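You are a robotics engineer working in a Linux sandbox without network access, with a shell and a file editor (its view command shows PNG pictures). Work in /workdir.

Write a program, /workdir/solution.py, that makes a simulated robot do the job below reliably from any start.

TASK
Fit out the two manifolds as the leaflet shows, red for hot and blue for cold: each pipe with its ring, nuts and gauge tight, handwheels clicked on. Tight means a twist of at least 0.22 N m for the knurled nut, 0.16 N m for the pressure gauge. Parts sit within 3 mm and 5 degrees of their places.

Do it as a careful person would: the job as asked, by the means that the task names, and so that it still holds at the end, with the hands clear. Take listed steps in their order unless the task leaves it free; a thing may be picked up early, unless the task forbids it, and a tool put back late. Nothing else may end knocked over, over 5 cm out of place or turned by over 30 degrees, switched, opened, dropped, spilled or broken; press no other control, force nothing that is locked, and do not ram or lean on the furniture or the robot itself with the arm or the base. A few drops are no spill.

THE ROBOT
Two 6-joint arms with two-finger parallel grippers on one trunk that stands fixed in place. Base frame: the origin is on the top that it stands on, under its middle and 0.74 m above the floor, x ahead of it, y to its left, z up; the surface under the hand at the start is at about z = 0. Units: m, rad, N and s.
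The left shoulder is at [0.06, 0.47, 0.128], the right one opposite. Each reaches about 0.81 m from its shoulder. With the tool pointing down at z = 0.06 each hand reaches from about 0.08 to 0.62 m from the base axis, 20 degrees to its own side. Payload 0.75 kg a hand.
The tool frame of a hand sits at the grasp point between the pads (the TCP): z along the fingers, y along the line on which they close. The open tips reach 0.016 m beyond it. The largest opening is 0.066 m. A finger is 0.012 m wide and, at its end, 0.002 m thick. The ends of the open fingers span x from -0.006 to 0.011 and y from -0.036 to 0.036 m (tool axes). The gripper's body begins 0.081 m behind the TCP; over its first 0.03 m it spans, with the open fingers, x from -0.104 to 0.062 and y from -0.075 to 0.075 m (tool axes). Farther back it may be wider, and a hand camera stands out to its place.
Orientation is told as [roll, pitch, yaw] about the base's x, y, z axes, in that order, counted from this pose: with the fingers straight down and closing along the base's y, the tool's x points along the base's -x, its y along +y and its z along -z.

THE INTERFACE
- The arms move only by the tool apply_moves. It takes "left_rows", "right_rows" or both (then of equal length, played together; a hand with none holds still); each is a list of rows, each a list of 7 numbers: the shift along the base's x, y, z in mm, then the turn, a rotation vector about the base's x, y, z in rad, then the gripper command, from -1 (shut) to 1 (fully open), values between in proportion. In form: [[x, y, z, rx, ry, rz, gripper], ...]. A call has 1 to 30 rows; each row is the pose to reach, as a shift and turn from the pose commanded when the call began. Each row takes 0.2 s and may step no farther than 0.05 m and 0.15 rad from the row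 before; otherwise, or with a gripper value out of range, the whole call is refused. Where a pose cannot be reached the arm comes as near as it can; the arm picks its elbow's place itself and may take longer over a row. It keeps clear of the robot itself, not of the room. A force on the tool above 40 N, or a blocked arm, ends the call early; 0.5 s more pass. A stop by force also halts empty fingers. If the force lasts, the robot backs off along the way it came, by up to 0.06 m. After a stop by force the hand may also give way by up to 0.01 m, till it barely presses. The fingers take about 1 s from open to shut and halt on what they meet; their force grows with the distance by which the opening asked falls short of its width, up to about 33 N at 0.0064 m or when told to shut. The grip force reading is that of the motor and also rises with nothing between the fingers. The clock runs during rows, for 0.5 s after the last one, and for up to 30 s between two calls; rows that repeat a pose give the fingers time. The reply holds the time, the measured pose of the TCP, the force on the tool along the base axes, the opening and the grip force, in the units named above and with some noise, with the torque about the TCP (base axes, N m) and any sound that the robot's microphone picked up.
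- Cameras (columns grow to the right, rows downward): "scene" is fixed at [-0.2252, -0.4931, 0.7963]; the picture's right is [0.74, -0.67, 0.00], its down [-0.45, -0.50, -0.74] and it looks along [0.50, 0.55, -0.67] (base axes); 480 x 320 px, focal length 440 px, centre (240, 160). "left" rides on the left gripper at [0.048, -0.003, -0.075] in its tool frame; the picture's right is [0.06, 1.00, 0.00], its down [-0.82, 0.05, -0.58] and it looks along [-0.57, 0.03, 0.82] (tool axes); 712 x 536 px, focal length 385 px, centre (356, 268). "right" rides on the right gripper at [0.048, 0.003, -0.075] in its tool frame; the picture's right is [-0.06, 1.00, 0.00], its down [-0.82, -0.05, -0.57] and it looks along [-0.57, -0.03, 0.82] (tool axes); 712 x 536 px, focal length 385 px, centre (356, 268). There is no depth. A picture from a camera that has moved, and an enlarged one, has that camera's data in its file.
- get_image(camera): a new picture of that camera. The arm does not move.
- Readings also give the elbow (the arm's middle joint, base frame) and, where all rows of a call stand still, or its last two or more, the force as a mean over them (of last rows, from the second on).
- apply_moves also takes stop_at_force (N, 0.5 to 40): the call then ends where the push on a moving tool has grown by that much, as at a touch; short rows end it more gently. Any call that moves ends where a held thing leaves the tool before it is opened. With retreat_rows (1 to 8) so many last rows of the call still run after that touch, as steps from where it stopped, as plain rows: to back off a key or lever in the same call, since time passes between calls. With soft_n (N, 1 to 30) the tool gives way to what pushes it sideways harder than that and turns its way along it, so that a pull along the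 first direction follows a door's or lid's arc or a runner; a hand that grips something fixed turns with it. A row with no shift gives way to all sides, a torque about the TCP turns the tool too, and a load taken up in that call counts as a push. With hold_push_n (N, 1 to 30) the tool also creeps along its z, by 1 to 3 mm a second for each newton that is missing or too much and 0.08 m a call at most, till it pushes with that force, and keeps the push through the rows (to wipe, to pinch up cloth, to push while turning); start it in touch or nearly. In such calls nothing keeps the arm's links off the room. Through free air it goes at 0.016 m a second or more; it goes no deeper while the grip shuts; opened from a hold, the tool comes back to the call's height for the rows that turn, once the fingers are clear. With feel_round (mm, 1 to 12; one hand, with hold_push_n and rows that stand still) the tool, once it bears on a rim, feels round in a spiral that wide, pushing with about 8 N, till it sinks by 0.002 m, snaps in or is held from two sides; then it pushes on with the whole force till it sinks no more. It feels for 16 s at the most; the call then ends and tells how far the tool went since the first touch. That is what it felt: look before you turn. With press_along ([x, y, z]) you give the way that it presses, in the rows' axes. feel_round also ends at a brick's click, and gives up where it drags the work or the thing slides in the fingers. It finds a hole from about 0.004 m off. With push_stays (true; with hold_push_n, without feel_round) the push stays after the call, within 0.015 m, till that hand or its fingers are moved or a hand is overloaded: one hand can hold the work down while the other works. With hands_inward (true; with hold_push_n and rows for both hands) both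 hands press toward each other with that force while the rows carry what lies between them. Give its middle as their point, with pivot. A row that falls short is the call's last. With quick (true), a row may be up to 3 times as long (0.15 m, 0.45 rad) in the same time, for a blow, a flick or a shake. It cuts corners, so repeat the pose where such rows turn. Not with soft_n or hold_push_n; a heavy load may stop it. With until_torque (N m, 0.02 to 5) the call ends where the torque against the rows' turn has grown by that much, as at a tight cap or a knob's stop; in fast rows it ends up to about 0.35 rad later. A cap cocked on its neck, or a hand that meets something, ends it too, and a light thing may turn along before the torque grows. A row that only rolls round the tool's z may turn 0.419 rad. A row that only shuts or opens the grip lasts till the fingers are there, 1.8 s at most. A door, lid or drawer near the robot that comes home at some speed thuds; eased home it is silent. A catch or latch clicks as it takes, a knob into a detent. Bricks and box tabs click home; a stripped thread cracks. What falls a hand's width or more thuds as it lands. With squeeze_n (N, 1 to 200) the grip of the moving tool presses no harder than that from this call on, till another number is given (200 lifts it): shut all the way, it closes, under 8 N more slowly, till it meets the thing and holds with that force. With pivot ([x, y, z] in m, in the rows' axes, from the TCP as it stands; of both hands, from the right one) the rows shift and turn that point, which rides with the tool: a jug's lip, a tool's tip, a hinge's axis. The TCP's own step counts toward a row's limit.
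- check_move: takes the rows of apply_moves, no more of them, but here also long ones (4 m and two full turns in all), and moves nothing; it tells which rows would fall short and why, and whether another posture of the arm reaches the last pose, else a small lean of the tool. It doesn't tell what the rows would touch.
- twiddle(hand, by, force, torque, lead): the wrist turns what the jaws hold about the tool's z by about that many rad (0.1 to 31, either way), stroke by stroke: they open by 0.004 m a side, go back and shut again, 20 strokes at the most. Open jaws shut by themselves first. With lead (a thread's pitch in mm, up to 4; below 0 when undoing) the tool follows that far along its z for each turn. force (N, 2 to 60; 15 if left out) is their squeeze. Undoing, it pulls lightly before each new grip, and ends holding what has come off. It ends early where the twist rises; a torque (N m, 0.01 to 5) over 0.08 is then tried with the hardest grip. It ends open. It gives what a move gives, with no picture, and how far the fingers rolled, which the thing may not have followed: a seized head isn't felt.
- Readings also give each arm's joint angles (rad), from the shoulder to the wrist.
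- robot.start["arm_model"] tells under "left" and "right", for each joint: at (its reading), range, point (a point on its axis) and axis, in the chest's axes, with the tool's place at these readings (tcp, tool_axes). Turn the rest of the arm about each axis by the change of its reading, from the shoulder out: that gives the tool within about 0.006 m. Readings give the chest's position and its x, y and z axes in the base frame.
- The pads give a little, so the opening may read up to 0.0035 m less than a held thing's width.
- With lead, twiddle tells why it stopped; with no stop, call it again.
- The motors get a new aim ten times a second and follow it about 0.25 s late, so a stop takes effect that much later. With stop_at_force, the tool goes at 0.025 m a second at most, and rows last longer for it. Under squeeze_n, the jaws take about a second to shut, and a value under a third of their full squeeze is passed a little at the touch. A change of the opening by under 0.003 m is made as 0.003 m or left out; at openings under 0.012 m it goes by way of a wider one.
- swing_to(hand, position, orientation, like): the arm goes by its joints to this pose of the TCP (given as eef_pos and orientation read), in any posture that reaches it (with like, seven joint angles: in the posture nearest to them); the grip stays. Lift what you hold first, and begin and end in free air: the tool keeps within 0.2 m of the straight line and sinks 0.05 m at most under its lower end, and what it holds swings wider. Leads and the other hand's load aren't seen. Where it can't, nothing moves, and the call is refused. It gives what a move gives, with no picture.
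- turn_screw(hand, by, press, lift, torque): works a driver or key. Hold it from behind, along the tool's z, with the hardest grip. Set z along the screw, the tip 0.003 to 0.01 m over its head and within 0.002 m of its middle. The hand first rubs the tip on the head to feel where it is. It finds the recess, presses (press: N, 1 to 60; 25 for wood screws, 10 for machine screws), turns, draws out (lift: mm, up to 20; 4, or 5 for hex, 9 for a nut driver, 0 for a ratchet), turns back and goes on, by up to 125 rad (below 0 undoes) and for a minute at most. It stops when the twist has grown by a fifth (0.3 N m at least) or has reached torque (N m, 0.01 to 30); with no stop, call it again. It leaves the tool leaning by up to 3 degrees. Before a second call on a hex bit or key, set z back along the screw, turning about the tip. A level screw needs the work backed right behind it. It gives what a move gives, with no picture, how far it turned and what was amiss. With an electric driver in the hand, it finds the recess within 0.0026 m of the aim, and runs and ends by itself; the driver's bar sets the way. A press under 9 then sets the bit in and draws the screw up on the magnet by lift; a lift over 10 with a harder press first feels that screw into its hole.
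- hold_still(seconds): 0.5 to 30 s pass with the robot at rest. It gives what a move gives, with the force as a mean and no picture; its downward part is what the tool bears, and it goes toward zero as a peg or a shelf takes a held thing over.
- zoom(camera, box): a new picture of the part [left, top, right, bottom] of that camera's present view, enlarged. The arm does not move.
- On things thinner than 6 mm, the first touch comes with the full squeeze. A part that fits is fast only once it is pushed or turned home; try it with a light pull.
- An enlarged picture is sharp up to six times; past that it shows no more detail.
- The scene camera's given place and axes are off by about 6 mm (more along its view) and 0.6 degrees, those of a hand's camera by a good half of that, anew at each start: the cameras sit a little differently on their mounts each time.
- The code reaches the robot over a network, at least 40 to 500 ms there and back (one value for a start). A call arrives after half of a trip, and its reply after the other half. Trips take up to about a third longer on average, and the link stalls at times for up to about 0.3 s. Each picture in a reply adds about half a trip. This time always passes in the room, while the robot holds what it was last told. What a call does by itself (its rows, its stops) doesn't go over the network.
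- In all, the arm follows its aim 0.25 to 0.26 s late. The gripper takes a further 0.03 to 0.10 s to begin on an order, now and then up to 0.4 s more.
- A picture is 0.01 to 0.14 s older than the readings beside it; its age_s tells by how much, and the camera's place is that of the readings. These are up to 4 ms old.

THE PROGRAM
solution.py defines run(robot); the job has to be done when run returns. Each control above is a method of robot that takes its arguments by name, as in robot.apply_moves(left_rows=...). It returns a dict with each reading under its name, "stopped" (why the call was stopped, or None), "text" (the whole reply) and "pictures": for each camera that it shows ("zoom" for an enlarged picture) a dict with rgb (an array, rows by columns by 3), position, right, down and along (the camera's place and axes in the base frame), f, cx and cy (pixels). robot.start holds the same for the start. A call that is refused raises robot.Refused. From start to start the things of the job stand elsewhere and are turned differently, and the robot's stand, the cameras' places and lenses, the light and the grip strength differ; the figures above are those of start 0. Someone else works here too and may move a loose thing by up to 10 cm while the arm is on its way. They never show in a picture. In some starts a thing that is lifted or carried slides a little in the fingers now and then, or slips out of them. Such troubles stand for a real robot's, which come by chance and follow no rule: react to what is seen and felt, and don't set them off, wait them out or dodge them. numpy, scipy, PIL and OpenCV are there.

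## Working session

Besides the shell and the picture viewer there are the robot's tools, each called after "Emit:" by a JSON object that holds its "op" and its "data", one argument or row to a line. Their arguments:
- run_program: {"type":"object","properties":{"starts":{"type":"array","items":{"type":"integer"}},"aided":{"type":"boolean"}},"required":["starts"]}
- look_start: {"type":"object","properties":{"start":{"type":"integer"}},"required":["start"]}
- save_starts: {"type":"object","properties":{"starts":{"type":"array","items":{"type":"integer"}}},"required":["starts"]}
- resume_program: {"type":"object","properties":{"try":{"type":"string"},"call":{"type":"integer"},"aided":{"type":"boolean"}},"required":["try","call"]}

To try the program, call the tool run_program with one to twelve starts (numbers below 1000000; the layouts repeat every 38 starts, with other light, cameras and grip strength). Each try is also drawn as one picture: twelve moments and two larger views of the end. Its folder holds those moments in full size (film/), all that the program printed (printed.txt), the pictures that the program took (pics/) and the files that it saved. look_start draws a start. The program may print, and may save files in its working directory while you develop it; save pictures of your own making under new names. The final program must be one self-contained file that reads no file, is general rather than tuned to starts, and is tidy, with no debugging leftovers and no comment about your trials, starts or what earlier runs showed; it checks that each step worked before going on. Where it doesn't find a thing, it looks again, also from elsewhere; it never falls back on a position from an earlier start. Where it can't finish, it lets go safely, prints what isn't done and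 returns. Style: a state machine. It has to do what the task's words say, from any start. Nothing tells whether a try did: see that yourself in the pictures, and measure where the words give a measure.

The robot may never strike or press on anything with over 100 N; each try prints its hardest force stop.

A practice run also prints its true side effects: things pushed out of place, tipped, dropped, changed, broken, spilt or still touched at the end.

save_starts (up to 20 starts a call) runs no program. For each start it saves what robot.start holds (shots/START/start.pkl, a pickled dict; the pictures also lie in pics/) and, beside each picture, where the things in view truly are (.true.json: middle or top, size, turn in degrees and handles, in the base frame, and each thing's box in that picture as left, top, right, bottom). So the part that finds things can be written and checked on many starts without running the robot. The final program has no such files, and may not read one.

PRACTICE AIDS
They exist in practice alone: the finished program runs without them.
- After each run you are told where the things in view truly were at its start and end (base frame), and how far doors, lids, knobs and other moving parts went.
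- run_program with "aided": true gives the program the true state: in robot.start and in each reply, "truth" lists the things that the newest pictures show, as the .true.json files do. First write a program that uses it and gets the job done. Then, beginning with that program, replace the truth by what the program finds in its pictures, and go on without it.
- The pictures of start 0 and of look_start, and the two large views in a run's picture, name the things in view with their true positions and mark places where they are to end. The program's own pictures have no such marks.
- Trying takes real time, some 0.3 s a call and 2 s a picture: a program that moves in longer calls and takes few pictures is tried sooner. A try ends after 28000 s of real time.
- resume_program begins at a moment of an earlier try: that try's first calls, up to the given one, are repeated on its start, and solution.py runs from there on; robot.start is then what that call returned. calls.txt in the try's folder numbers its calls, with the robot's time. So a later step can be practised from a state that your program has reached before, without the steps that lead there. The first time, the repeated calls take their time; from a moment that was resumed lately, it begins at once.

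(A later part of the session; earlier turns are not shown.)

```bash
cd /workdir; cat src/00* src/10_geometry.py src/20_vision.py src/30_fixture.py src/35_parts.py 2>/dev/null
```

```text
"""Fits out the two manifolds: pipes, rings, nuts, handwheels and last the gauge.

The hand cameras find the manifold plate, which also serves to calibrate the arms, and then the loose parts.
A state machine brings each part to its seat and checks it there. Lengths are in m, angles in rad, forces in N.
"""
import functools
import itertools

import cv2
import numpy as np
from scipy.spatial.transform import Rotation

MM = 0.001
X, Y, Z = np.eye(3)
DOWN = np.diag([-1.0, 1.0, -1.0])


# ---------------------------------------------------------------- geometry

def norm(v):
    return np.linalg.norm(v, axis=-1)


def unit(v):
    return v / (norm(v)[..., None] + 1e-12)


def wrap(angle):
    return (angle + np.pi) % (2 * np.pi) - np.pi


def about_z(angle):
    c, s = np.cos(angle), np.sin(angle)
    return np.array([[c, -s, 0], [s, c, 0], [0, 0, 1]])


def about_y(angle):
    c, s = np.cos(angle), np.sin(angle)
    return np.array([[c, 0, s], [0, 1, 0], [-s, 0, c]])


def turn(vector):
    return Rotation.from_rotvec(vector).as_matrix()


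def rotvec(matrix):
    return Rotation.from_matrix(matrix).as_rotvec()


def pose(axes=np.eye(3), at=(0, 0, 0)):
    T = np.eye(4)
    T[:3, :3], T[:3, 3] = axes, at
    return T


def inverse(T):
    return pose(T[:3, :3].T, -T[:3, :3].T @ T[:3, 3])


def carry(T, points):
    return np.asarray(points) @ T[:3, :3].T + T[:3, 3]


def shifted(T, by):
    return pose(T[:3, :3], T[:3, 3] + by)


def nudge(step):
    """The pose that a shift and a rotation vector, six numbers in all, stand for."""
    return pose(turn(step[3:]), step[:3])


def gap(A, B):
    """The nudge that leads from pose A to pose B, in A's axes."""
    T = inverse(A) @ B
    return np.r_[T[:3, 3], rotvec(T[:3, :3])]


def lever(T):
    """Turns a nudge of a frame that lies at T into the same motion, told as a nudge of the outer frame."""
    R = T[:3, :3]
    return np.block([[R, np.cross(T[:3, 3], R.T).T], [np.zeros((3, 3)), R]])


def lean(axis):
    return np.arccos(np.clip(axis[2], -1, 1))


def align(a, b):
    """The smallest rotation that takes direction a to direction b."""
    axis = np.cross(a, b) + 1e-9 * np.cross(a, (0.3, 0.5, 0.8))
    return turn(unit(axis * 1e6) * np.arccos(np.clip(a @ b, -1, 1)))


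def grid(*ranges):
    return np.stack(np.meshgrid(*ranges, indexing='ij'), -1).reshape(-1, len(ranges))


# ---------------------------------------------------------------- shapes and pictures

BLUE, RED, GOLD, LIGHT, DARK, GREY, COPPER, ANY = range(8)


def hues(rgb):
    """How much there is of each of the colours BLUE to COPPER, nearly whatever the light's strength."""
    r, g, b = np.moveaxis(rgb, -1, 0)
    total = r + g + b + 25
    light = 0.3 * np.log(total)
    blue, red = (b - r) / total, (r - g) / total
    return np.stack([blue, red, 1.5 * (g - b) / total, light, -light, -1.5 * abs(blue), 1.5 * red])


def label(rgb):
    """For each pixel, a bit for each colour that it clearly has."""
    blue, red, gold, light, _, grey, _ = hues(cv2.GaussianBlur(rgb, (0, 0), 0.7))
    light = np.exp((light - np.median(light[:180:4, ::4])) / 0.3)
    plain = grey > -0.08
    marks = [blue > 0.1, (red > 0.25) & (gold < 0.11), (gold > 0.19) & (red < 0.13), plain & (light > 0.95),
             light < 0.5 + 0.3 * plain, plain & (light > 0.4), (red > 0.115) & (gold > 0.07) & (gold > 0.3 * red)]
    return sum(mark.astype(np.uint8) << bit for bit, mark in enumerate(marks))


def hidden(points, eye, rods, slack=0.4 * MM):
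    """Which of the points the solid rods (end, end, radius) hide from the eye."""
    covered = np.zeros(len(points), bool)
    rays = eye - points
    for a, b, radius in rods:
        length = norm(b - a)
        axis = (b - a) / length
        height, climb = (points - a) @ axis, rays @ axis + 1e-12
        off, drift = points - a - height[:, None] * axis, rays - climb[:, None] * axis
        enter, leave = (slack - height) / climb, (length - slack - height) / climb
        first, last = np.maximum(np.minimum(enter, leave), 0), np.minimum(np.maximum(enter, leave), 1)
        nearest = np.clip(-(off * drift).sum(1) / ((drift * drift).sum(1) + 1e-12), first, last)
        covered |= (first < last) & (norm(off + nearest[:, None] * drift) < radius - slack)
    return covered


class Shape:
    """A thing's edges, as rows: place, tangent, the way to the side with less of a colour, and that colour.

    'blur' is how far to each side of an edge the colours are sure to be those of the thing and of its background.
    """

    def __init__(self, blur=0.8 * MM):
        self.blur = blur
        self.fixed, self.sides, self.rims, self.rods = np.zeros((0, 10)), [], [], []

    @staticmethod
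    def rows(places, tangents, outward, colour):
        return np.c_[places, np.broadcast_to(tangents, places.shape), np.broadcast_to(outward, places.shape),
                     np.full(len(places), colour)]

    def line(self, a, b, outward, colour, count):
        places = np.linspace(a, b, 2 * count + 1)[1::2]
        self.fixed = np.r_[self.fixed, self.rows(places, unit(np.subtract(b, a)), outward, colour)]

    def circle(self, centre, axis, radius, colour, count, outward=(1, 0)):
        """The outward direction is given as its parts along the radius and along the axis."""
        angles = (np.arange(count) + 0.5) * 2 * np.pi / count
        radial = np.c_[np.cos(angles), np.sin(angles), 0 * angles] @ align(Z, axis).T
        self.fixed = np.r_[self.fixed, self.rows(centre + radius * radial, np.cross(axis, radial),
                                                 outward[0] * radial + outward[1] * axis, colour)]

    def panel(self, x0, x1, y0, y1, z, colour, spacing):
        corners = np.array([(x0, y0, z), (x1, y0, z), (x1, y1, z), (x0, y1, z)])
        for a, b in zip(corners, np.roll(corners, -1, 0)):
            self.line(a, b, np.cross(unit(b - a), Z), colour, int(norm(b - a) / spacing))

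    def flanks(self, a, b, radius, colour, count):
        self.sides.append((np.array(a, float), np.array(b, float), radius, colour, count))

    def outline(self, low, high, radius, colour, count, bore=False):
        """What stands out against the background of a cylinder along z, or of a bore through one."""
        angles = (np.arange(count) + 0.5) * 2 * np.pi / count
        radial = np.c_[np.cos(angles), np.sin(angles), 0 * angles]
        for z, other in ((low, high), (high, low)):
            self.rims.append((radius * radial + z * Z, -radial if bore else radial, other - z, colour, bore))
        if not bore:
            self.flanks(low * Z, high * Z, radius, colour, int(count * (high - low) / (2 * np.pi * radius)) + 1)

    def rod(self, a, b, radius):
        self.rods.append((np.array(a, float), np.array(b, float), radius))

    def edges(self, eye, rods=()):
        """The edge points that show from the eye."""
        found = [self.fixed]
        for a, b, radius, colour, count in self.sides:
            axis = unit(b - a)
            toward = eye - a - axis * ((eye - a) @ axis)
            near = min(radius / (norm(toward) + 1e-9), 1)
            for side in (1, -1):
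                out = near * unit(toward) + side * np.sqrt(1 - near * near) * np.cross(axis, unit(toward))
                found.append(self.rows(np.linspace(a, b, 2 * count + 1)[1::2] + radius * out, axis, out, colour))
        for places, walls, depth, colour, bore in self.rims:
            face, rays = -np.sign(depth) * Z, eye - places
            shown = (rays @ face > 0) != ((rays * walls).sum(1) > 0)
            if bore and rays[0] @ face < 0:
                shown &= norm((places + rays * depth / rays[:, 2:])[:, :2]) < norm(places[0, :2])
            found.append(self.rows(places, np.cross(Z, walls), walls + face, colour)[shown])
        found = np.vstack(found)
        return found[~hidden(found[:, :3], eye, self.rods + list(rods))]


def moved_rods(T, rods):
    return [(carry(T, a), carry(T, b), radius) for a, b, radius in rods]


class Fit:
    """A shape's pose in the camera, what the picture tells of it, and the share of its edges that were found."""

    def __init__(self, T, certainty, found, expected):
        self.T, self.certainty, self.found, self.share = T, certainty, found, found / max(expected, 1)


class View:
    """One picture. 'free' marks the pixels that the fingers leave open."""

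    def __init__(self, picture, balance=1.0):
        self.raw, self.balance = np.asarray(picture['rgb'], np.uint8), np.float32(balance)
        self.labels = label(self.rgb)
        self.f, self.centre = picture['f'], np.array([picture['cx'], picture['cy']]) - 0.5
        axes = np.array([picture['right'], picture['down'], picture['along']]).T
        self.given = pose(Rotation.from_matrix(axes).as_matrix(), picture['position'])
        self.free = np.ones(self.raw.shape[:2], np.uint8)

    @property
    def rgb(self):
        return self.raw * self.balance

    def pixel(self, points):
        return points[..., :2] / np.maximum(points[..., 2:], 1e-3) * self.f + self.centre

    def ray(self, pixels):
        return np.concatenate([(pixels - self.centre) / self.f, np.ones(np.shape(pixels)[:-1] + (1,))], -1)

    @staticmethod
    def sample(image, pixels):
        """The image's values at the nearest pixels; zero outside it."""
        u, v = np.moveaxis(np.round(np.clip(pixels, -9, 9999)).astype(int), -1, 0)
        height, width = image.shape[:2]
        inside = (u > 2) & (u < width - 3) & (v > 2) & (v < height - 3)
        values = image[v.clip(0, height - 1), u.clip(0, width - 1)]
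        return values * (inside if image.ndim == 2 else inside[..., None])

    def sees(self, pixels):
        return self.sample(self.free, pixels) > 0

    def project(self, T, edges):
        """Camera points, pixels and outward normals in the picture of edges whose frame lies at T."""
        points = carry(T, edges[:, :3])
        pixels = self.pixel(points)
        along, out = (self.pixel(points + 1e-4 * edges[:, k:k + 3] @ T[:3, :3].T) - pixels for k in (3, 6))
        normals = unit(np.c_[along[:, 1], -along[:, 0]])
        return points, pixels, normals * np.where((normals * out).sum(1) < 0, -1, 1)[:, None]

    def probe(self, pixels, normals, colours, reach):
        """For each pixel, the offset along its normal of the best edge of its colour, and that edge's strength."""
        steps = np.arange(-np.ceil(reach) - 3, reach + 3.01, 0.5)
        places = pixels[:, None] + steps[:, None] * normals[:, None]
        aside = np.c_[-normals[:, 1], normals[:, 0]][:, None]
        lanes = np.vstack([places + k * aside for k in (-1.2, 0, 1.2)]).astype(np.float32)
        strips = cv2.remap(self.rgb, lanes, None, cv2.INTER_LINEAR, borderMode=cv2.BORDER_REPLICATE)
        strips = strips.reshape(3, len(pixels), -1, 3).mean(0)
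        levels = hues(strips)
        drops = levels[..., 3:-7] - levels[..., 7:-3]
        drops = np.concatenate([drops, np.sqrt((drops[:4] ** 2).sum(0))[None]])
        rows = np.arange(len(pixels))
        drop = drops[colours.astype(int), rows]
        peaks = np.zeros_like(drop)
        peaks[:, 1:-1] = drop[:, 1:-1] * ((drop[:, 1:-1] >= drop[:, :-2]) & (drop[:, 1:-1] > drop[:, 2:]))
        best = np.argmax(np.minimum(peaks, 0.1 + 0.3 * peaks) * np.exp(-(steps[5:-5] / reach) ** 2), 1)
        window = strips[rows[:, None], best[:, None] + np.arange(11)]
        before = window[:, :3].mean(1, keepdims=True)
        change = window[:, 8:].mean(1, keepdims=True) - before
        passed = ((window[:, 3:8] - before) * change).sum(-1) / ((change ** 2).sum(-1) + 1e-6)
        return steps[best + 5] + 1.25 - 0.5 * passed.clip(-0.1, 1.1).sum(1), peaks[rows, best]

    def fit(self, shape, T, spread, reaches=(8, 6, 4, 3, 2, 2), rods=(), start=None):
        """Fits a shape that is thought to lie at T in the camera. The columns of 'spread' are its likely nudges."""
        z = np.zeros(spread.shape[1]) if start is None else start
        for reach in reaches:
            now = T @ nudge(spread @ z)
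            edges = shape.edges(inverse(now)[:3, 3], rods)
            points, pixels, normals = self.project(now, edges)
            seen = self.sees(pixels) & (points[:, 2] > 0.02)
            if seen.sum() < 6:
                return Fit(T, np.zeros((6, 6)), 0, 0)
            edges, points, normals = edges[seen], points[seen], normals[seen]
            offsets, strengths = self.probe(pixels[seen], normals, edges[:, 9], reach)
            weights = np.clip(strengths / 0.06 - 0.4, 0, 1) / (1 + (offsets / (0.3 * reach)) ** 2)
            slopes = np.c_[normals, -(normals * points[:, :2]).sum(1) / points[:, 2]] * self.f / points[:, 2:]
            slopes = slopes @ now[:3, :3]
            J = np.c_[slopes, np.cross(edges[:, :3], slopes)]
            certainty = J.T @ (J * weights[:, None])
            z = z + np.linalg.solve(spread.T @ certainty @ spread + np.eye(len(z)),
                                    1.2 * (spread.T @ (J.T @ (weights * offsets)) - z))
        return Fit(T @ nudge(spread @ z), certainty, ((abs(offsets) < 1.2) & (strengths > 0.035)).sum(), len(edges))

    def paint(self, colour):
        """A map of the pixels that clearly have that colour."""
        return (self.labels >> colour) & self.free

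    def match(self, shape, T, shifts, rods=()):
        """For the shape at T, and so shifted in the camera: how many of its edges show, and part their colour."""
        edges = shape.edges(inverse(T)[:3, 3], rods)
        edges = edges[edges[:, 9] != ANY]
        points, _, normals = self.project(T, edges)
        pixels = self.pixel(points + shifts[:, None])
        step = normals * (1 + shape.blur * self.f / T[2, 3])
        inner, outer = (self.sample(self.labels, pixels + side * step) >> edges[:, 9].astype(int) for side in (-1, 1))
        shown = self.sees(pixels)
        return shown.sum(1), (shown & (inner & ~outer & 1)).sum(1)


# ---------------------------------------------------------------- the plate with its manifolds, in its own frame

PLATE_HALF, PLATE_TOP = (0.095, 0.16), 0.012
TUBE_X, TUBE_Z, TUBE_RADIUS = {BLUE: -0.046, RED: 0.046}, 0.0424, 0.0157
TUBE_END, BANDS = {BLUE: -0.135, RED: -0.07}, {BLUE: (0.066, -0.076), RED: (0.066, -0.058)}
LABELS = {BLUE: (-0.091, -0.075, -0.027, 0.023), RED: (0.0383, 0.0543, -0.142, -0.092)}
PORT_Y, PORT_TOP = (0.03, -0.035), 0.0789
STEM_Y, STEM_TOP = 0.1, 0.0934
NIPPLE_Y, NIPPLE_TOP = -0.115, 0.0784


def manifold_shape():
    shape = Shape()
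    shape.panel(-PLATE_HALF[0], PLATE_HALF[0], -PLATE_HALF[1], PLATE_HALF[1], PLATE_TOP, GREY, 8 * MM)
    for colour, x in TUBE_X.items():
        def on_tube(y, z=TUBE_Z):
            return np.array([x, y, z])

        shape.panel(*LABELS[colour], PLATE_TOP, colour, 4 * MM)
        shape.rod(on_tube(TUBE_END[colour] - 0.012), on_tube(0.125), TUBE_RADIUS)
        shape.rod(on_tube(0.123), on_tube(0.136), 0.021)
        shape.rod(on_tube(0.13), on_tube(0.16), 0.0107)
        shape.flanks(on_tube(0.138), on_tube(0.156), 0.0107, RED, 4)
        stops = (0.127, *BANDS[colour], TUBE_END[colour] - 0.009)
        for high, low in zip(stops, stops[1:]):
            if high - low > 0.03:
                shape.flanks(on_tube(high - 0.009), on_tube(low + 0.009), TUBE_RADIUS, GOLD, int((high - low) / 0.006))
        for y, side in itertools.product(BANDS[colour], (1, -1)):
            shape.circle(on_tube(y + side * 0.00725), Y, 0.0159, colour, 24, (0, side))
        for y in PORT_Y:
            shape.circle(on_tube(y, PORT_TOP), Z, 0.0083, DARK, 24)
            shape.rod(on_tube(y), on_tube(y, PORT_TOP), 0.012)
        shape.circle(on_tube(STEM_Y, STEM_TOP), Z, 0.0034, ANY, 12)
        shape.rod(on_tube(STEM_Y), on_tube(STEM_Y, 0.074), 0.016)
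        shape.rod(on_tube(STEM_Y), on_tube(STEM_Y, STEM_TOP), 0.0045)
    nipple = np.array([TUBE_X[BLUE], NIPPLE_Y, NIPPLE_TOP])
    shape.circle(nipple, Z, 0.0053, ANY, 16)
    shape.rod(nipple - 0.03 * Z, nipple - 0.008 * Z, 0.011)
    shape.rod(nipple - 0.03 * Z, nipple, 0.0055)
    return shape


def manifold_patches():
    """Places on the plate that have a telling colour."""
    patches = {GOLD: np.vstack([grid([x], np.linspace(TUBE_END[colour], 0.125, 9), [TUBE_Z])
                                for colour, x in TUBE_X.items()])}
    for colour, x in TUBE_X.items():
        x0, x1, y0, y1 = LABELS[colour]
        patches[colour] = np.r_[grid([x - 0.006, x + 0.006], BANDS[colour], [TUBE_Z + 0.008]),
                                grid([(x0 + x1) / 2], [y0 + 0.01, y1 - 0.01], [PLATE_TOP])]
    return patches


MANIFOLDS, PATCHES = manifold_shape(), manifold_patches()


class ColourMatch:
    """Rates poses of the plate by how near its coloured patches come to pixels of their colours."""

    def __init__(self, view):
        self.view = view
        self.distances = {colour: cv2.distanceTransform(1 - view.paint(colour), cv2.DIST_L2, 3)
                          for colour in PATCHES}

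    def rate(self, axes, origins, blur):
        total = 0
        for colour, places in PATCHES.items():
            pixels = self.view.pixel(np.einsum('nij,pj->npi', axes, places) + origins[:, None])
            near = 1 / (1 + (self.view.sample(self.distances[colour], pixels) / blur) ** 2)
            total = total + np.where(self.view.sees(pixels), near, 0.3).mean(1) / len(PATCHES)
        return total

    def anywhere(self, table, count=3):
        """The best few poses on the table, whose frame lies at 'table' in the camera."""
        places = grid(np.arange(0.1, 0.7, 0.012), np.arange(-0.7, 0.7, 0.012), [0])
        yaws = np.arange(0, 2 * np.pi, np.pi / 24)
        rates = np.array([self.rate((table[:3, :3] @ about_z(yaw))[None], carry(table, places), 14) for yaw in yaws])
        return [table @ pose(about_z(yaws[k]), places[rates[k].argmax()]) for k in np.argsort(-rates.max(1))[:count]]

    def refine(self, T, spread):
        """Homes in on the best mix of the spread's nudges by drawing ever narrower samples."""
        random = np.random.default_rng(0)
        mean, cover = np.zeros(6), np.eye(6) * 2
        for blur in np.geomspace(20, 2, 14):
            z = random.multivariate_normal(mean, cover, 600)
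            steps = z @ spread.T
            rates = self.rate(T[:3, :3] @ turn(steps[:, 3:]), carry(T, steps[:, :3]), blur) - 0.002 * norm(z) ** 2
            best = z[np.argsort(-rates)[:50]]
            mean, cover = best.mean(0), 0.3 * cover + 0.9 * np.cov(best.T)
        return mean


# ---------------------------------------------------------------- the loose parts, about their middles, z up

def pipe_shape(colour):
    shape = Shape()
    shape.outline(-0.0393, 0.0393, 0.008, colour, 16)
    shape.rod(-0.04 * Z, 0.04 * Z, 0.0076)
    for end in (1, -1):
        shape.circle(0.04 * end * Z, Z, 0.0058, DARK, 20)
    return shape


def ring_shape():
    shape = Shape()
    shape.outline(-0.0045, 0.0045, 0.0112, COPPER, 48)
    shape.outline(-0.004, 0.004, 0.0084, COPPER, 24, bore=True)
    return shape


def nut_shape():
    shape = Shape()
    shape.rod(-0.0125 * Z, 0.0125 * Z, 0.0145)
    for colour in (GREY, ANY):
        shape.circle(0.0125 * Z, Z, 0.01475, colour, 28)
        shape.circle(0.0125 * Z, Z, 0.0086, colour, 28, (-1, 0))
    return shape


def wheel_shape(colour):
    shape = Shape(1.5 * MM)
    shape.rod(-0.0095 * Z, 0.0095 * Z, 0.019)
    shape.outline(-0.0085, 0.0075, 0.021, colour, 32)
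    shape.circle(0.0095 * Z, Z, 0.00715, colour, 32, (-1, 0))
    return shape


def gauge_shape():
    shape = Shape(3.5 * MM)
    shape.rod(-0.001 * Z, 0.019 * Z, 0.0245)
    shape.rod(-0.019 * Z, 0 * Z, 0.011)
    shape.circle(0.019 * Z, Z, 0.025, LIGHT, 48)
    shape.circle(0.019 * Z, Z, 0.0215, ANY, 40)
    shape.circle(-0.001 * Z, Z, 0.025, DARK, 32, (1, -1))
    shape.flanks(0 * Z, 0.015 * Z, 0.025, DARK, 4)
    shape.outline(-0.019, -0.003, 0.0115, GOLD, 16)
    return shape


class Kind:
    """A kind of part. 'face' is how far up its axis its telling colour lies and 'pinch' how far up it is held.

    'width' is the opening that the gripper reads when it holds one. 'rests' are the ways it can lie, as its axis's
    lean and its middle's height; the first is the upright one. A 'two_way' part is the same either end up.
    """

    def __init__(self, name, colour, shape, radius, half, face, pinch, width, rests, two_way=False):
        self.name, self.colour, self.shape, self.radius, self.half = name, colour, shape, radius, half
        self.face, self.pinch, self.width, self.two_way = face, pinch, width, two_way
        self.rests = [(np.radians(angle), height) for angle, height in rests]
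        self.opening = min(width + 0.016, FULL_OPENING)


FULL_OPENING = 0.066
NAMES = {RED: 'red', BLUE: 'blue'}
PIPES = {colour: Kind(f'{name} pipe', colour, pipe_shape(colour), 0.008, 0.04, 0.01, 0.014, 0.0144,
                      [(0, 0.044), (90, 0.008)], two_way=True) for colour, name in NAMES.items()}
WHEELS = {colour: Kind(f'{name} handwheel', colour, wheel_shape(colour), 0.022, 0.0095, 0.003, 0.001, 0.041,
                       [(0, 0.0095)]) for colour, name in NAMES.items()}
RING = Kind('ring', COPPER, ring_shape(), 0.0112, 0.0045, 0, 0.002, 0.021, [(0, 0.0045), (90, 0.0112)], two_way=True)
NUT = Kind('nut', GREY, nut_shape(), 0.0165, 0.0125, 0.0125, -0.002, 0.0315, [(0, 0.0125)])
GAUGE = Kind('gauge', LIGHT, gauge_shape(), 0.025, 0.019, 0.019, 0.005, 0.0485, [(0, 0.019), (54, 0.021)])


class Seat:
    """Where on the plate a part goes.

    The heights are those of the part's foot: where it meets the seat, where it may catch on its way down,
    where it lands and where it is home. 'twist' is the torque to read when a threaded part is tight.
    """

    def __init__(self, kind, manifold, y, meets, catches, lands, home, twist=0.0):
        self.kind, self.manifold, self.place = kind, manifold, (TUBE_X[manifold], y)
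        self.meets, self.catches, self.lands, self.home, self.twist = meets, catches, lands, home, twist
        self.on_pipe, self.clicks = kind in (RING, NUT), kind in WHEELS.values()
        self.rise, self.aside = meets - lands + 0.015, (kind.radius + 0.016) * self.on_pipe
        self.name = f'{kind.name} on the {"hot" if manifold == RED else "cold"} manifold'


PORTS = list(itertools.product((RED, BLUE), PORT_Y[::-1]))
SEATS = ([Seat(PIPES[colour], colour, y, 0.08, 0.08, 0.06, 0.06) for colour, y in PORTS]
         + [Seat(RING, colour, y, 0.14, 0.14, 0.08, 0.08) for colour, y in PORTS]
         + [Seat(NUT, colour, y, 0.14, 0.124, 0.075, 0.0697, twist=0.42) for colour, y in PORTS]
         + [Seat(WHEELS[colour], colour, STEM_Y, 0.094, 0.094, 0.081, 0.08) for colour in (RED, BLUE)]
         + [Seat(GAUGE, BLUE, NIPPLE_Y, 0.079, 0.079, 0.073, 0.068, twist=0.32)])
```

```bash
cd /workdir; cat src/40_arm.py src/50_survey.py
```

```text
# ---------------------------------------------------------------- arms

FINGER_TIP = np.array([[9, 0, 15.56], [-1.48, -0.09, 15.54]]) * MM
FINGER_INNER = np.array([[-1.48, -0.09, 15.54], [-23.12, 6.01, -43.45]]) * MM
FINGER_OUTER = np.array([[7.84, 1.64, 17.37], [15.97, 18.78, -22.67]]) * MM
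FINGER_TINT = np.array([1.055, 1, 0.97])
BASE_RADIUS, TURRET_RADIUS, MAST_RADIUS = 0.105, 0.065, 0.052


class Halt(Exception):
    """A move did not get to its end."""


class HandCamera:
    """Knows where the camera sits on its gripper, and its colour cast; the fingers in a picture tell both."""

    def __init__(self, sign, picture, tool, opening):
        view = View(picture)
        self.given = pose(tool[:3, :3].T @ view.given[:3, :3], (0.048, -0.00285 * sign, -0.0754))
        self.given_shift = view.given[:3, 3] - (tool @ self.given)[:3, 3]
        right, along = unit(np.array([0.06 * sign, 0.998, 0])), unit(np.array([-0.574, 0.0345 * sign, 0.818]))
        axes = Rotation.from_matrix(np.array([right, np.cross(along, right), along]).T).as_matrix()
        self.mount = self.measure_mount(view, inverse(pose(axes, self.given[:3, 3])), opening)
        self.mask_fingers(view, opening)
        self.sample = view
        fingers = view.rgb[:330][cv2.erode(1 - view.free, np.ones((25, 25), np.uint8))[:330] > 0].mean(0)
        self.balance = FINGER_TINT * fingers[1] / fingers

    @staticmethod
    def measure_mount(view, tool, opening):
        fingers = Shape()
        for side in (1, -1):
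            for edge, outward, count, ends in ((FINGER_TIP, Y * side, 8, (0.15, 0.85)),
                                               (FINGER_INNER, Y * side, 30, (0.03, 1)), (FINGER_OUTER, -X, 30, (0.04, 1))):
                a, b = (edge + Y * opening / 2) * (1, side, 1)
                fingers.line(a + ends[0] * (b - a), a + ends[1] * (b - a), outward, LIGHT, count)
        points, _, normals = view.project(tool, fingers.fixed)
        light = cv2.GaussianBlur(np.log(view.rgb.sum(2) + 25), (0, 0), 1.5)
        slopes = np.dstack([cv2.Sobel(light, -1, 1, 0), cv2.Sobel(light, -1, 0, 1)]) / 8
        shifts = grid(*[np.arange(-7, 7.1, 0.7) * MM] * 3)
        pixels = view.pixel(points + (shifts @ tool[:3, :3].T)[:, None])
        best = shifts[np.clip(-(view.sample(slopes, pixels) * normals).sum(-1), -0.05, 0.1).sum(1).argmax()]
        spread = lever(inverse(tool)) @ np.diag([5 * MM] * 3 + [0.01] * 3)
        start = np.linalg.solve(spread, np.r_[best, 0, 0, 0])
        return inverse(view.fit(fingers, tool, spread, (5, 4, 3, 2, 2, 2, 2), start=start).T)

    def read_tool(self, view):
        """The tool's pose as the motors read it when the picture was taken."""
        return shifted(view.given, -self.given_shift) @ inverse(self.given)

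    def mask_fingers(self, view, opening):
        shoulder = FINGER_OUTER[0] + 0.7 * (FINGER_OUTER[1] - FINGER_OUTER[0])
        root = FINGER_INNER[0] + 1.3 * (FINGER_INNER[1] - FINGER_INNER[0])
        outline = np.array([root, *FINGER_TIP[::-1], FINGER_OUTER[0], shoulder, shoulder + 0.2 * Y, root + 0.2 * Y])
        for side in (1, -1):
            pixels = view.pixel(carry(inverse(self.mount), (outline + Y * opening / 2) * (1, side, 1)))
            cv2.fillPoly(view.free, [np.round(pixels).astype(np.int32)], 0)
        view.free = cv2.erode(view.free, np.ones((9, 9), np.uint8))


class Arm:
    """One arm. Poses are true ones; joint angles are as read, mirrored so that both arms have the same formulas.

    'errors' holds what the readings miss: six joint offsets, the sag of four joints and the shoulder's shift.
    'aim' is the commanded joint angles; friction leaves each joint behind its aim by a lag that is learnt.
    """
    ERROR_SPREAD = np.array([0.025, 0.03, 0.03, 0.06, 0.06, 0.06, 0.05, 0.08, 0.15, 0.15, 0.003, 0.003, 0.003])
    LOW, HIGH = np.array([-2.9, -1.7, 0.25, -1.3, 0.2, -2.92]), np.array([2.9, 1.12, 3.0, 1.3, 2.12, 2.92])
    LAGS = np.array([[-2.5, 2, -1, -2.5, -4, -3.5], [2.5, 0, 12, 2.7, 3.5, 3]]) / 1000
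    LAG_PER_REACH = 0.086

    def __init__(self, robot, side):
        self.robot, self.side, self.sign = robot, side, 1 if side == 'left' else -1
        model, chest = robot.start['arm_model'][side], np.array(robot.start['chest position'])
        points, at = np.array(model['point']) + chest, model['at']
        self.shoulder, upper = points[1], points[3] - points[1]
        self.lengths = norm(upper), norm(points[5] - points[3]), norm(model['tcp'] + chest - points[5])
        self.crook = np.arctan2(upper @ about_z(at[0] * np.sign(model['axis'][0][2]))[:, 0], upper[2]) - at[1]
        self.errors, self.slack, self.slack_at = np.zeros(13), np.zeros(6), np.zeros(6)
        self.lags, self.doubt = self.LAGS.copy(), np.tile(np.diag([0, 2.0, 2.0]) ** 2, (6, 1, 1))
        self.grip = 1.0
        self.take(robot.start)
        self.lose_aim()
        self.camera = HandCamera(self.sign, robot.start['pictures'][side], self.forward(self.q), self.opening)

    # -- kinematics

    def chain(self, q):
        """Each joint's place and axis, and the tool's pose."""
        heading = about_z(q[0])
        forearm = heading @ about_y(q[1] + q[2])
        rolled = forearm @ about_z(q[3])
        axes = rolled @ about_y(q[4]) @ about_z(q[5])
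        elbow = self.shoulder + self.lengths[0] * (heading @ about_y(q[1] + self.crook))[:, 2]
        wrist = elbow + self.lengths[1] * forearm[:, 2]
        return (np.array([self.shoulder, self.shoulder, elbow, wrist, wrist, wrist]),
                np.array([Z, heading[:, 1], heading[:, 1], forearm[:, 2], rolled[:, 1], axes[:, 2]]),
                pose(axes, wrist + self.lengths[2] * axes[:, 2]))

    def forward(self, q):
        return self.chain(q)[2]

    def backward(self, T):
        upper, fore, hand = self.lengths
        wrist = T[:3, 3] - hand * T[:3, 2] - self.shoulder
        bend = np.arccos(np.clip((wrist @ wrist - upper ** 2 - fore ** 2) / (2 * upper * fore), -1, 1))
        rise = np.arctan2(norm(wrist[:2]), wrist[2]) - np.arctan2(fore * np.sin(bend), upper + fore * np.cos(bend))
        heading = np.arctan2(wrist[1], wrist[0])
        W = (about_z(heading) @ about_y(rise + bend)).T @ T[:3, :3]
        flip = 1 if W[0, 2] >= 0 else -1
        return np.array([heading, rise - self.crook, bend + self.crook, np.arctan2(flip * W[1, 2], flip * W[0, 2]),
                         flip * np.arccos(np.clip(W[2, 2], -1, 1)), np.arctan2(flip * W[2, 1], -flip * W[2, 0])])

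    def modelled(self, q):
        """The tool's pose by the error model, and how each of the errors nudges it."""
        places, axes, tool = self.chain(q)
        masses = places[3] + np.outer([0.3, 0.4, 1, 1], carry(tool, (-0.01, 0, -0.1)) - places[3])
        torques = (np.cross(masses - places[1:5], -Z) * axes[1:5]).sum(1) - (0.35, 0.25, 0, 0)
        places, axes, tool = self.chain(q + self.errors[:6] + np.r_[0, self.errors[6:10] * torques, 0])
        turns = np.c_[np.cross(axes, tool[:3, 3] - places) @ tool[:3, :3], axes @ tool[:3, :3]]
        effects = np.r_[turns, turns[1:5] * torques[:, None], np.c_[tool[:3, :3], np.zeros((3, 3))]]
        return shifted(tool, self.errors[10:]), effects.T

    def tool(self, q=None):
        """The tool's true pose: the model's, with what the last sight of the plate nearby left unexplained."""
        q = self.q if q is None else q
        return self.modelled(q)[0] @ nudge(self.slack * np.exp(-(norm(q - self.slack_at) / 0.7) ** 2))

    def joints(self, T):
        q = wanted = self.backward(T)
        for _ in range(4):
            q = q + wrap(wanted - self.backward(self.tool(q)))
        return q

    def reaches(self, T, margin=0.0):
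        q = self.backward(T) - self.errors[:6]
        return bool(np.all((q > self.LOW + margin) & (q < self.HIGH - margin))) and q[2] > self.crook + 0.3 + margin

    # -- motion

    def take(self, reply):
        axes = Rotation.from_euler('xyz', reply[self.side + '_orientation']).as_matrix() @ DOWN
        self.q = self.backward(pose(axes, reply[self.side + '_eef_pos']))
        self.opening, self.push = reply[self.side + '_grip_width'], reply[self.side + '_wrist_force'][2]
        self.twist = -axes[:, 2] @ reply[self.side + '_wrist_torque']
        return reply

    def band(self, q):
        """How far each joint trails its aim when it rises and when it falls."""
        reach = norm((self.chain(q)[0][3] - self.shoulder)[:2])
        return self.lags + np.outer([0, 1], [0, self.LAG_PER_REACH * reach, 0, 0, 0, 0])

    def lose_aim(self):
        self.aim = self.q - self.band(self.q).mean(0)
        self.doubt[:, 0, 0] += np.array([8, 20, 15, 8, 8, 8]) ** 2

    def learn(self, goal, travel):
        """A Kalman filter for each joint's unknown aim and its two lags, in mrad."""
        for joint in np.flatnonzero(abs(travel) > 0.015):
            seen = np.array([1, travel[joint] > 0, travel[joint] < 0], float)
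            surprise = self.q[joint] - goal[joint]
            doubt = self.doubt[joint] + np.diag([0.2 + max((surprise * 1000) ** 2 - 6.0 ** 2, 0), 0.2, 0.2])
            gain = doubt @ seen / (seen @ doubt @ seen + 2.0 ** 2)
            change = gain * surprise
            self.aim[joint] += change[0]
            self.lags[:, joint] += change[1:]
            self.doubt[joint] = doubt - np.outer(gain, seen @ doubt)

    def steps(self, a, b):
        """The poses from one set of joint angles to the next, each within a row's limits of the one before."""
        widest, count = 0.4 if np.array_equal(a[:5], b[:5]) else 0.145, 1
        while True:
            poses = [self.forward(q) for q in np.linspace(a, b, count + 1)]
            gaps = np.array([gap(A, B) for A, B in zip(poses, poses[1:])])
            worst = max(norm(gaps[:, :3]).max() / 0.047, norm(gaps[:, 3:]).max() / widest, abs(b - a).max() / count / 0.4)
            if worst <= 1:
                return poses[1:]
            count = int(count * worst) + 1

    def send(self, aims, **options):
        """Commands joint aims. Raises Halt at any stop but one on the torque that was asked for."""
        poses = [self.forward(self.aim)] + [T for a, b in zip([self.aim] + aims, aims) for T in self.steps(a, b)]
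        for first in range(0, len(poses) - 1, 30):
            origin = poses[first]
            rows = [[*((T[:3, 3] - origin[:3, 3]) / MM).tolist(), *rotvec(T[:3, :3] @ origin[:3, :3].T).tolist(), self.grip]
                    for T in poses[first + 1:first + 31]]
            reply = self.take(self.robot.apply_moves(**{self.side + '_rows': rows}, **options))
            if reply['stopped']:
                break
        self.aim = aims[-1].copy()
        if 'commanded pose is now the measured one' in reply['text']:
            self.aim = self.q.copy()
        elif reply['stopped']:
            self.lose_aim()
        if reply['stopped'] and 'torque grew' not in reply['stopped']:
            raise Halt(reply['stopped'])
        return reply

    def follow(self, path, rest=False, touch=False):
        """Moves through joint angles, aiming beyond them by the lags. With 'rest' it then takes the strain off.

        Unless the tool may 'touch' something, where it ends tells more about the lags.
        """
        q, aim, travel, aims = self.q, self.aim, np.zeros(6), []
        for goal in path:
            rising, falling = self.band(goal)
            step = np.where(abs(goal - q) > 0.0008, goal - q, 0)
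            aim = np.where(step > 0, goal - rising, np.where(step < 0, goal - falling, aim))
            q, travel = q + step, np.where(step * travel < 0, step, travel + step)
            aims.append(aim)
        if rest:
            aims += [aim, aim, aim + (q - self.band(q).mean(0) - aim) * (0, 0.6, 0.5, 0, 0, 0)]
        reply = self.send(aims)
        if not touch:
            if norm((self.forward(q) - self.forward(self.q))[:3, 3]) > 0.03:
                self.lose_aim()
                raise Halt('the arm fell short')
            self.learn(q, travel)
        return reply

    def relax(self):
        """Aims at where the arm is, so that it neither presses nor creeps."""
        self.send([self.q - self.band(self.q).mean(0)])

    def roll(self, angle, **options):
        return self.send([np.r_[self.aim[:5], angle]], **options)

    def straight(self, T, pace=0.03, since=None):
        """The joint path along a straight line to T, at 'pace' a row and slower at its end."""
        q = self.q if since is None else since
        start, end = self.tool(q), self.joints(T)
        count = int(max(norm(T[:3, 3] - start[:3, 3]) / pace, abs(end - q).max() / 0.13)) + 1
        shares = np.r_[np.arange(1, count), count - 0.25, count] / count
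        swing = rotvec(T[:3, :3] @ start[:3, :3].T)
        return [self.joints(pose(turn(swing * share) @ start[:3, :3], start[:3, 3] + share * (T[:3, 3] - start[:3, 3])))
                for share in shares]

    def glide(self, T, pace=0.03, **options):
        return self.follow(self.straight(T, pace), **options)

    def settle(self, T, point=np.zeros(3), within=0.6 * MM):
        """Brings a point that rides with the tool to where it is with the tool at T, by a few small moves."""
        for _ in range(4):
            miss = carry(self.tool(), point) - carry(T, point)
            if norm(miss * (1, 1, 0.3)) < within:
                break
            self.glide(T)

    def ask_opening(self, opening):
        """The fingers go there during the next move."""
        self.grip = float(np.clip(2 * opening / FULL_OPENING - 1, -1, 1))

    def open(self, opening):
        self.ask_opening(opening)
        self.send([self.aim])

    def shut(self, squeeze=200):
        self.ask_opening(0)
        self.send([self.aim], squeeze_n=squeeze)

    def look(self):
        view = View(self.robot.get_image(camera=self.side)['pictures'][self.side], self.camera.balance)
        self.camera.mask_fingers(view, self.opening)
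        self.q = self.backward(self.camera.read_tool(view))
        view.arm, view.q = self, self.q
        return locate(view)


def locate(view):
    """Gives a picture its 'eye', the true pose of the camera that took it, as far as that is known by now."""
    view.eye = view.arm.tool(view.q) @ view.arm.camera.mount
    return view


# ---------------------------------------------------------------- calibration

class Calibration:
    """Finds the plate's pose and both arms' errors from every sight of the plate so far."""
    UNEXPLAINED = np.diag([0.5 * MM] * 3 + [0.002] * 3) ** 2

    def __init__(self, arms):
        self.arms, self.sights, self.place = arms, [], None
        self.spread = np.r_[0.2, 0.2, 1, np.tile(Arm.ERROR_SPREAD, len(arms))]
        self.cover = np.diag(self.spread ** 2)

    @property
    def plate(self):
        return pose(about_z(self.place[2]), (*self.place[:2], 0))

    def count(self, arm):
        return sum(sight[0] is arm for sight in self.sights)

    def predict(self, arm, q):
        """The tool's pose in the plate's frame, and how each of the unknowns nudges it."""
        tool, effects = arm.modelled(q)
        tool = inverse(self.plate) @ tool
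        J = np.zeros((6, len(self.spread)))
        J[:, :3] = -lever(inverse(tool))[:, [0, 1, 5]] @ about_z(-self.place[2])
        first = 3 + 13 * self.arms.index(arm)
        J[:, first:first + 13] = effects
        return tool, J

    def solve(self):
        for _ in range(3):
            values = np.r_[0, 0, 0, np.concatenate([arm.errors for arm in self.arms])]
            H, pull = np.diag(self.spread ** -2.0), -values / self.spread ** 2
            for arm, q, seen, certainty in self.sights:
                tool, J = self.predict(arm, q)
                miss = gap(tool, seen)
                weighed = J.T @ certainty / (1 + miss @ certainty @ miss / 40)
                H, pull = H + weighed @ J, pull + weighed @ miss
            self.cover = np.linalg.inv(H)
            step = self.cover @ pull
            self.place = self.place + step[:3]
            for k, arm in enumerate(self.arms):
                arm.errors = arm.errors + step[3 + 13 * k:16 + 13 * k]

    def doubt(self, arm, q):
        """The covariance of the tool's nudge against the plate."""
        J = self.predict(arm, q)[1]
        return J @ self.cover @ J.T + self.UNEXPLAINED

    @staticmethod
    def hunt(view, match, T, spread, rods=()):
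        """Fits the plate from where its colours lie, and from places around that until a fit is good."""
        start, fits = match.refine(T, spread), []
        for shift in [(0, 0), (1, 0), (-1, 0), (0, 1), (0, -1)]:
            step = np.linalg.solve(spread, np.r_[0.008 * np.array(shift), 0, 0, 0, 0])
            fits.append(view.fit(MANIFOLDS, T, spread, (14, 10, 8, 6, 4, 4, 3, 2, 2), rods, start + step))
            if not 0.15 < fits[-1].share < 0.6:
                break
        return max(fits, key=lambda fit: fit.found * fit.share)

    def search(self, view):
        """Looks for the plate all over a picture."""
        match, spread = ColourMatch(view), np.diag([0.015, 0.015, 0.015, 0.08, 0.08, 0.08])
        fits = [self.hunt(view, match, T, spread) for T in match.anywhere(inverse(view.eye))]
        return max(fits, key=lambda fit: fit.found * fit.share)

    def track(self, view, rods):
        """Looks for the plate where it should be."""
        tool = self.predict(view.arm, view.q)[0]
        T = inverse(tool @ view.arm.camera.mount)
        spread = 2 * lever(tool) @ np.linalg.cholesky(self.doubt(view.arm, view.q))
        fit = view.fit(MANIFOLDS, T, spread, (10, 8, 6, 4, 3, 2, 2), rods)
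        if 0 < fit.share < 0.6 and self.count(view.arm) < 5:
            fit = max(fit, self.hunt(view, ColourMatch(view), T, spread, rods), key=lambda f: f.found * f.share)
        return fit

    def sight(self, view, rods=()):
        """Learns from the plate in a picture; 'rods' are what may hide it. Tells whether it was seen."""
        arm = view.arm
        fit = self.search(view) if self.place is None else self.track(view, rods)
        if fit.share < 0.5 or fit.found < (50 if self.count(arm) else 150):
            return False
        loose = np.diag([0.01] * 3 + [0.05] * 3)
        fit = view.fit(MANIFOLDS, fit.T, loose, (2, 2, 1.5), rods)
        seen = inverse(arm.camera.mount @ fit.T)
        if self.place is None:
            plate = view.eye @ fit.T
            self.place = np.r_[plate[:2, 3], np.arctan2(plate[1, 0], plate[0, 0])]
        to_tool = lever(inverse(seen))
        cover = to_tool @ np.linalg.inv(fit.certainty / 3 + np.linalg.inv(4 * loose ** 2)) @ to_tool.T
        miss = gap(self.predict(arm, view.q)[0], seen)
        if self.count(arm) > 3 and miss @ np.linalg.solve(cover + self.doubt(arm, view.q), miss) > 100:
            return False
        certainty = np.linalg.inv(cover + self.UNEXPLAINED)
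        self.sights.append((arm, view.q, seen, certainty))
        self.solve()
        arm.slack = self.UNEXPLAINED @ certainty @ gap(self.predict(arm, view.q)[0], seen)
        arm.slack_at = view.q
        locate(view)
        return True
```

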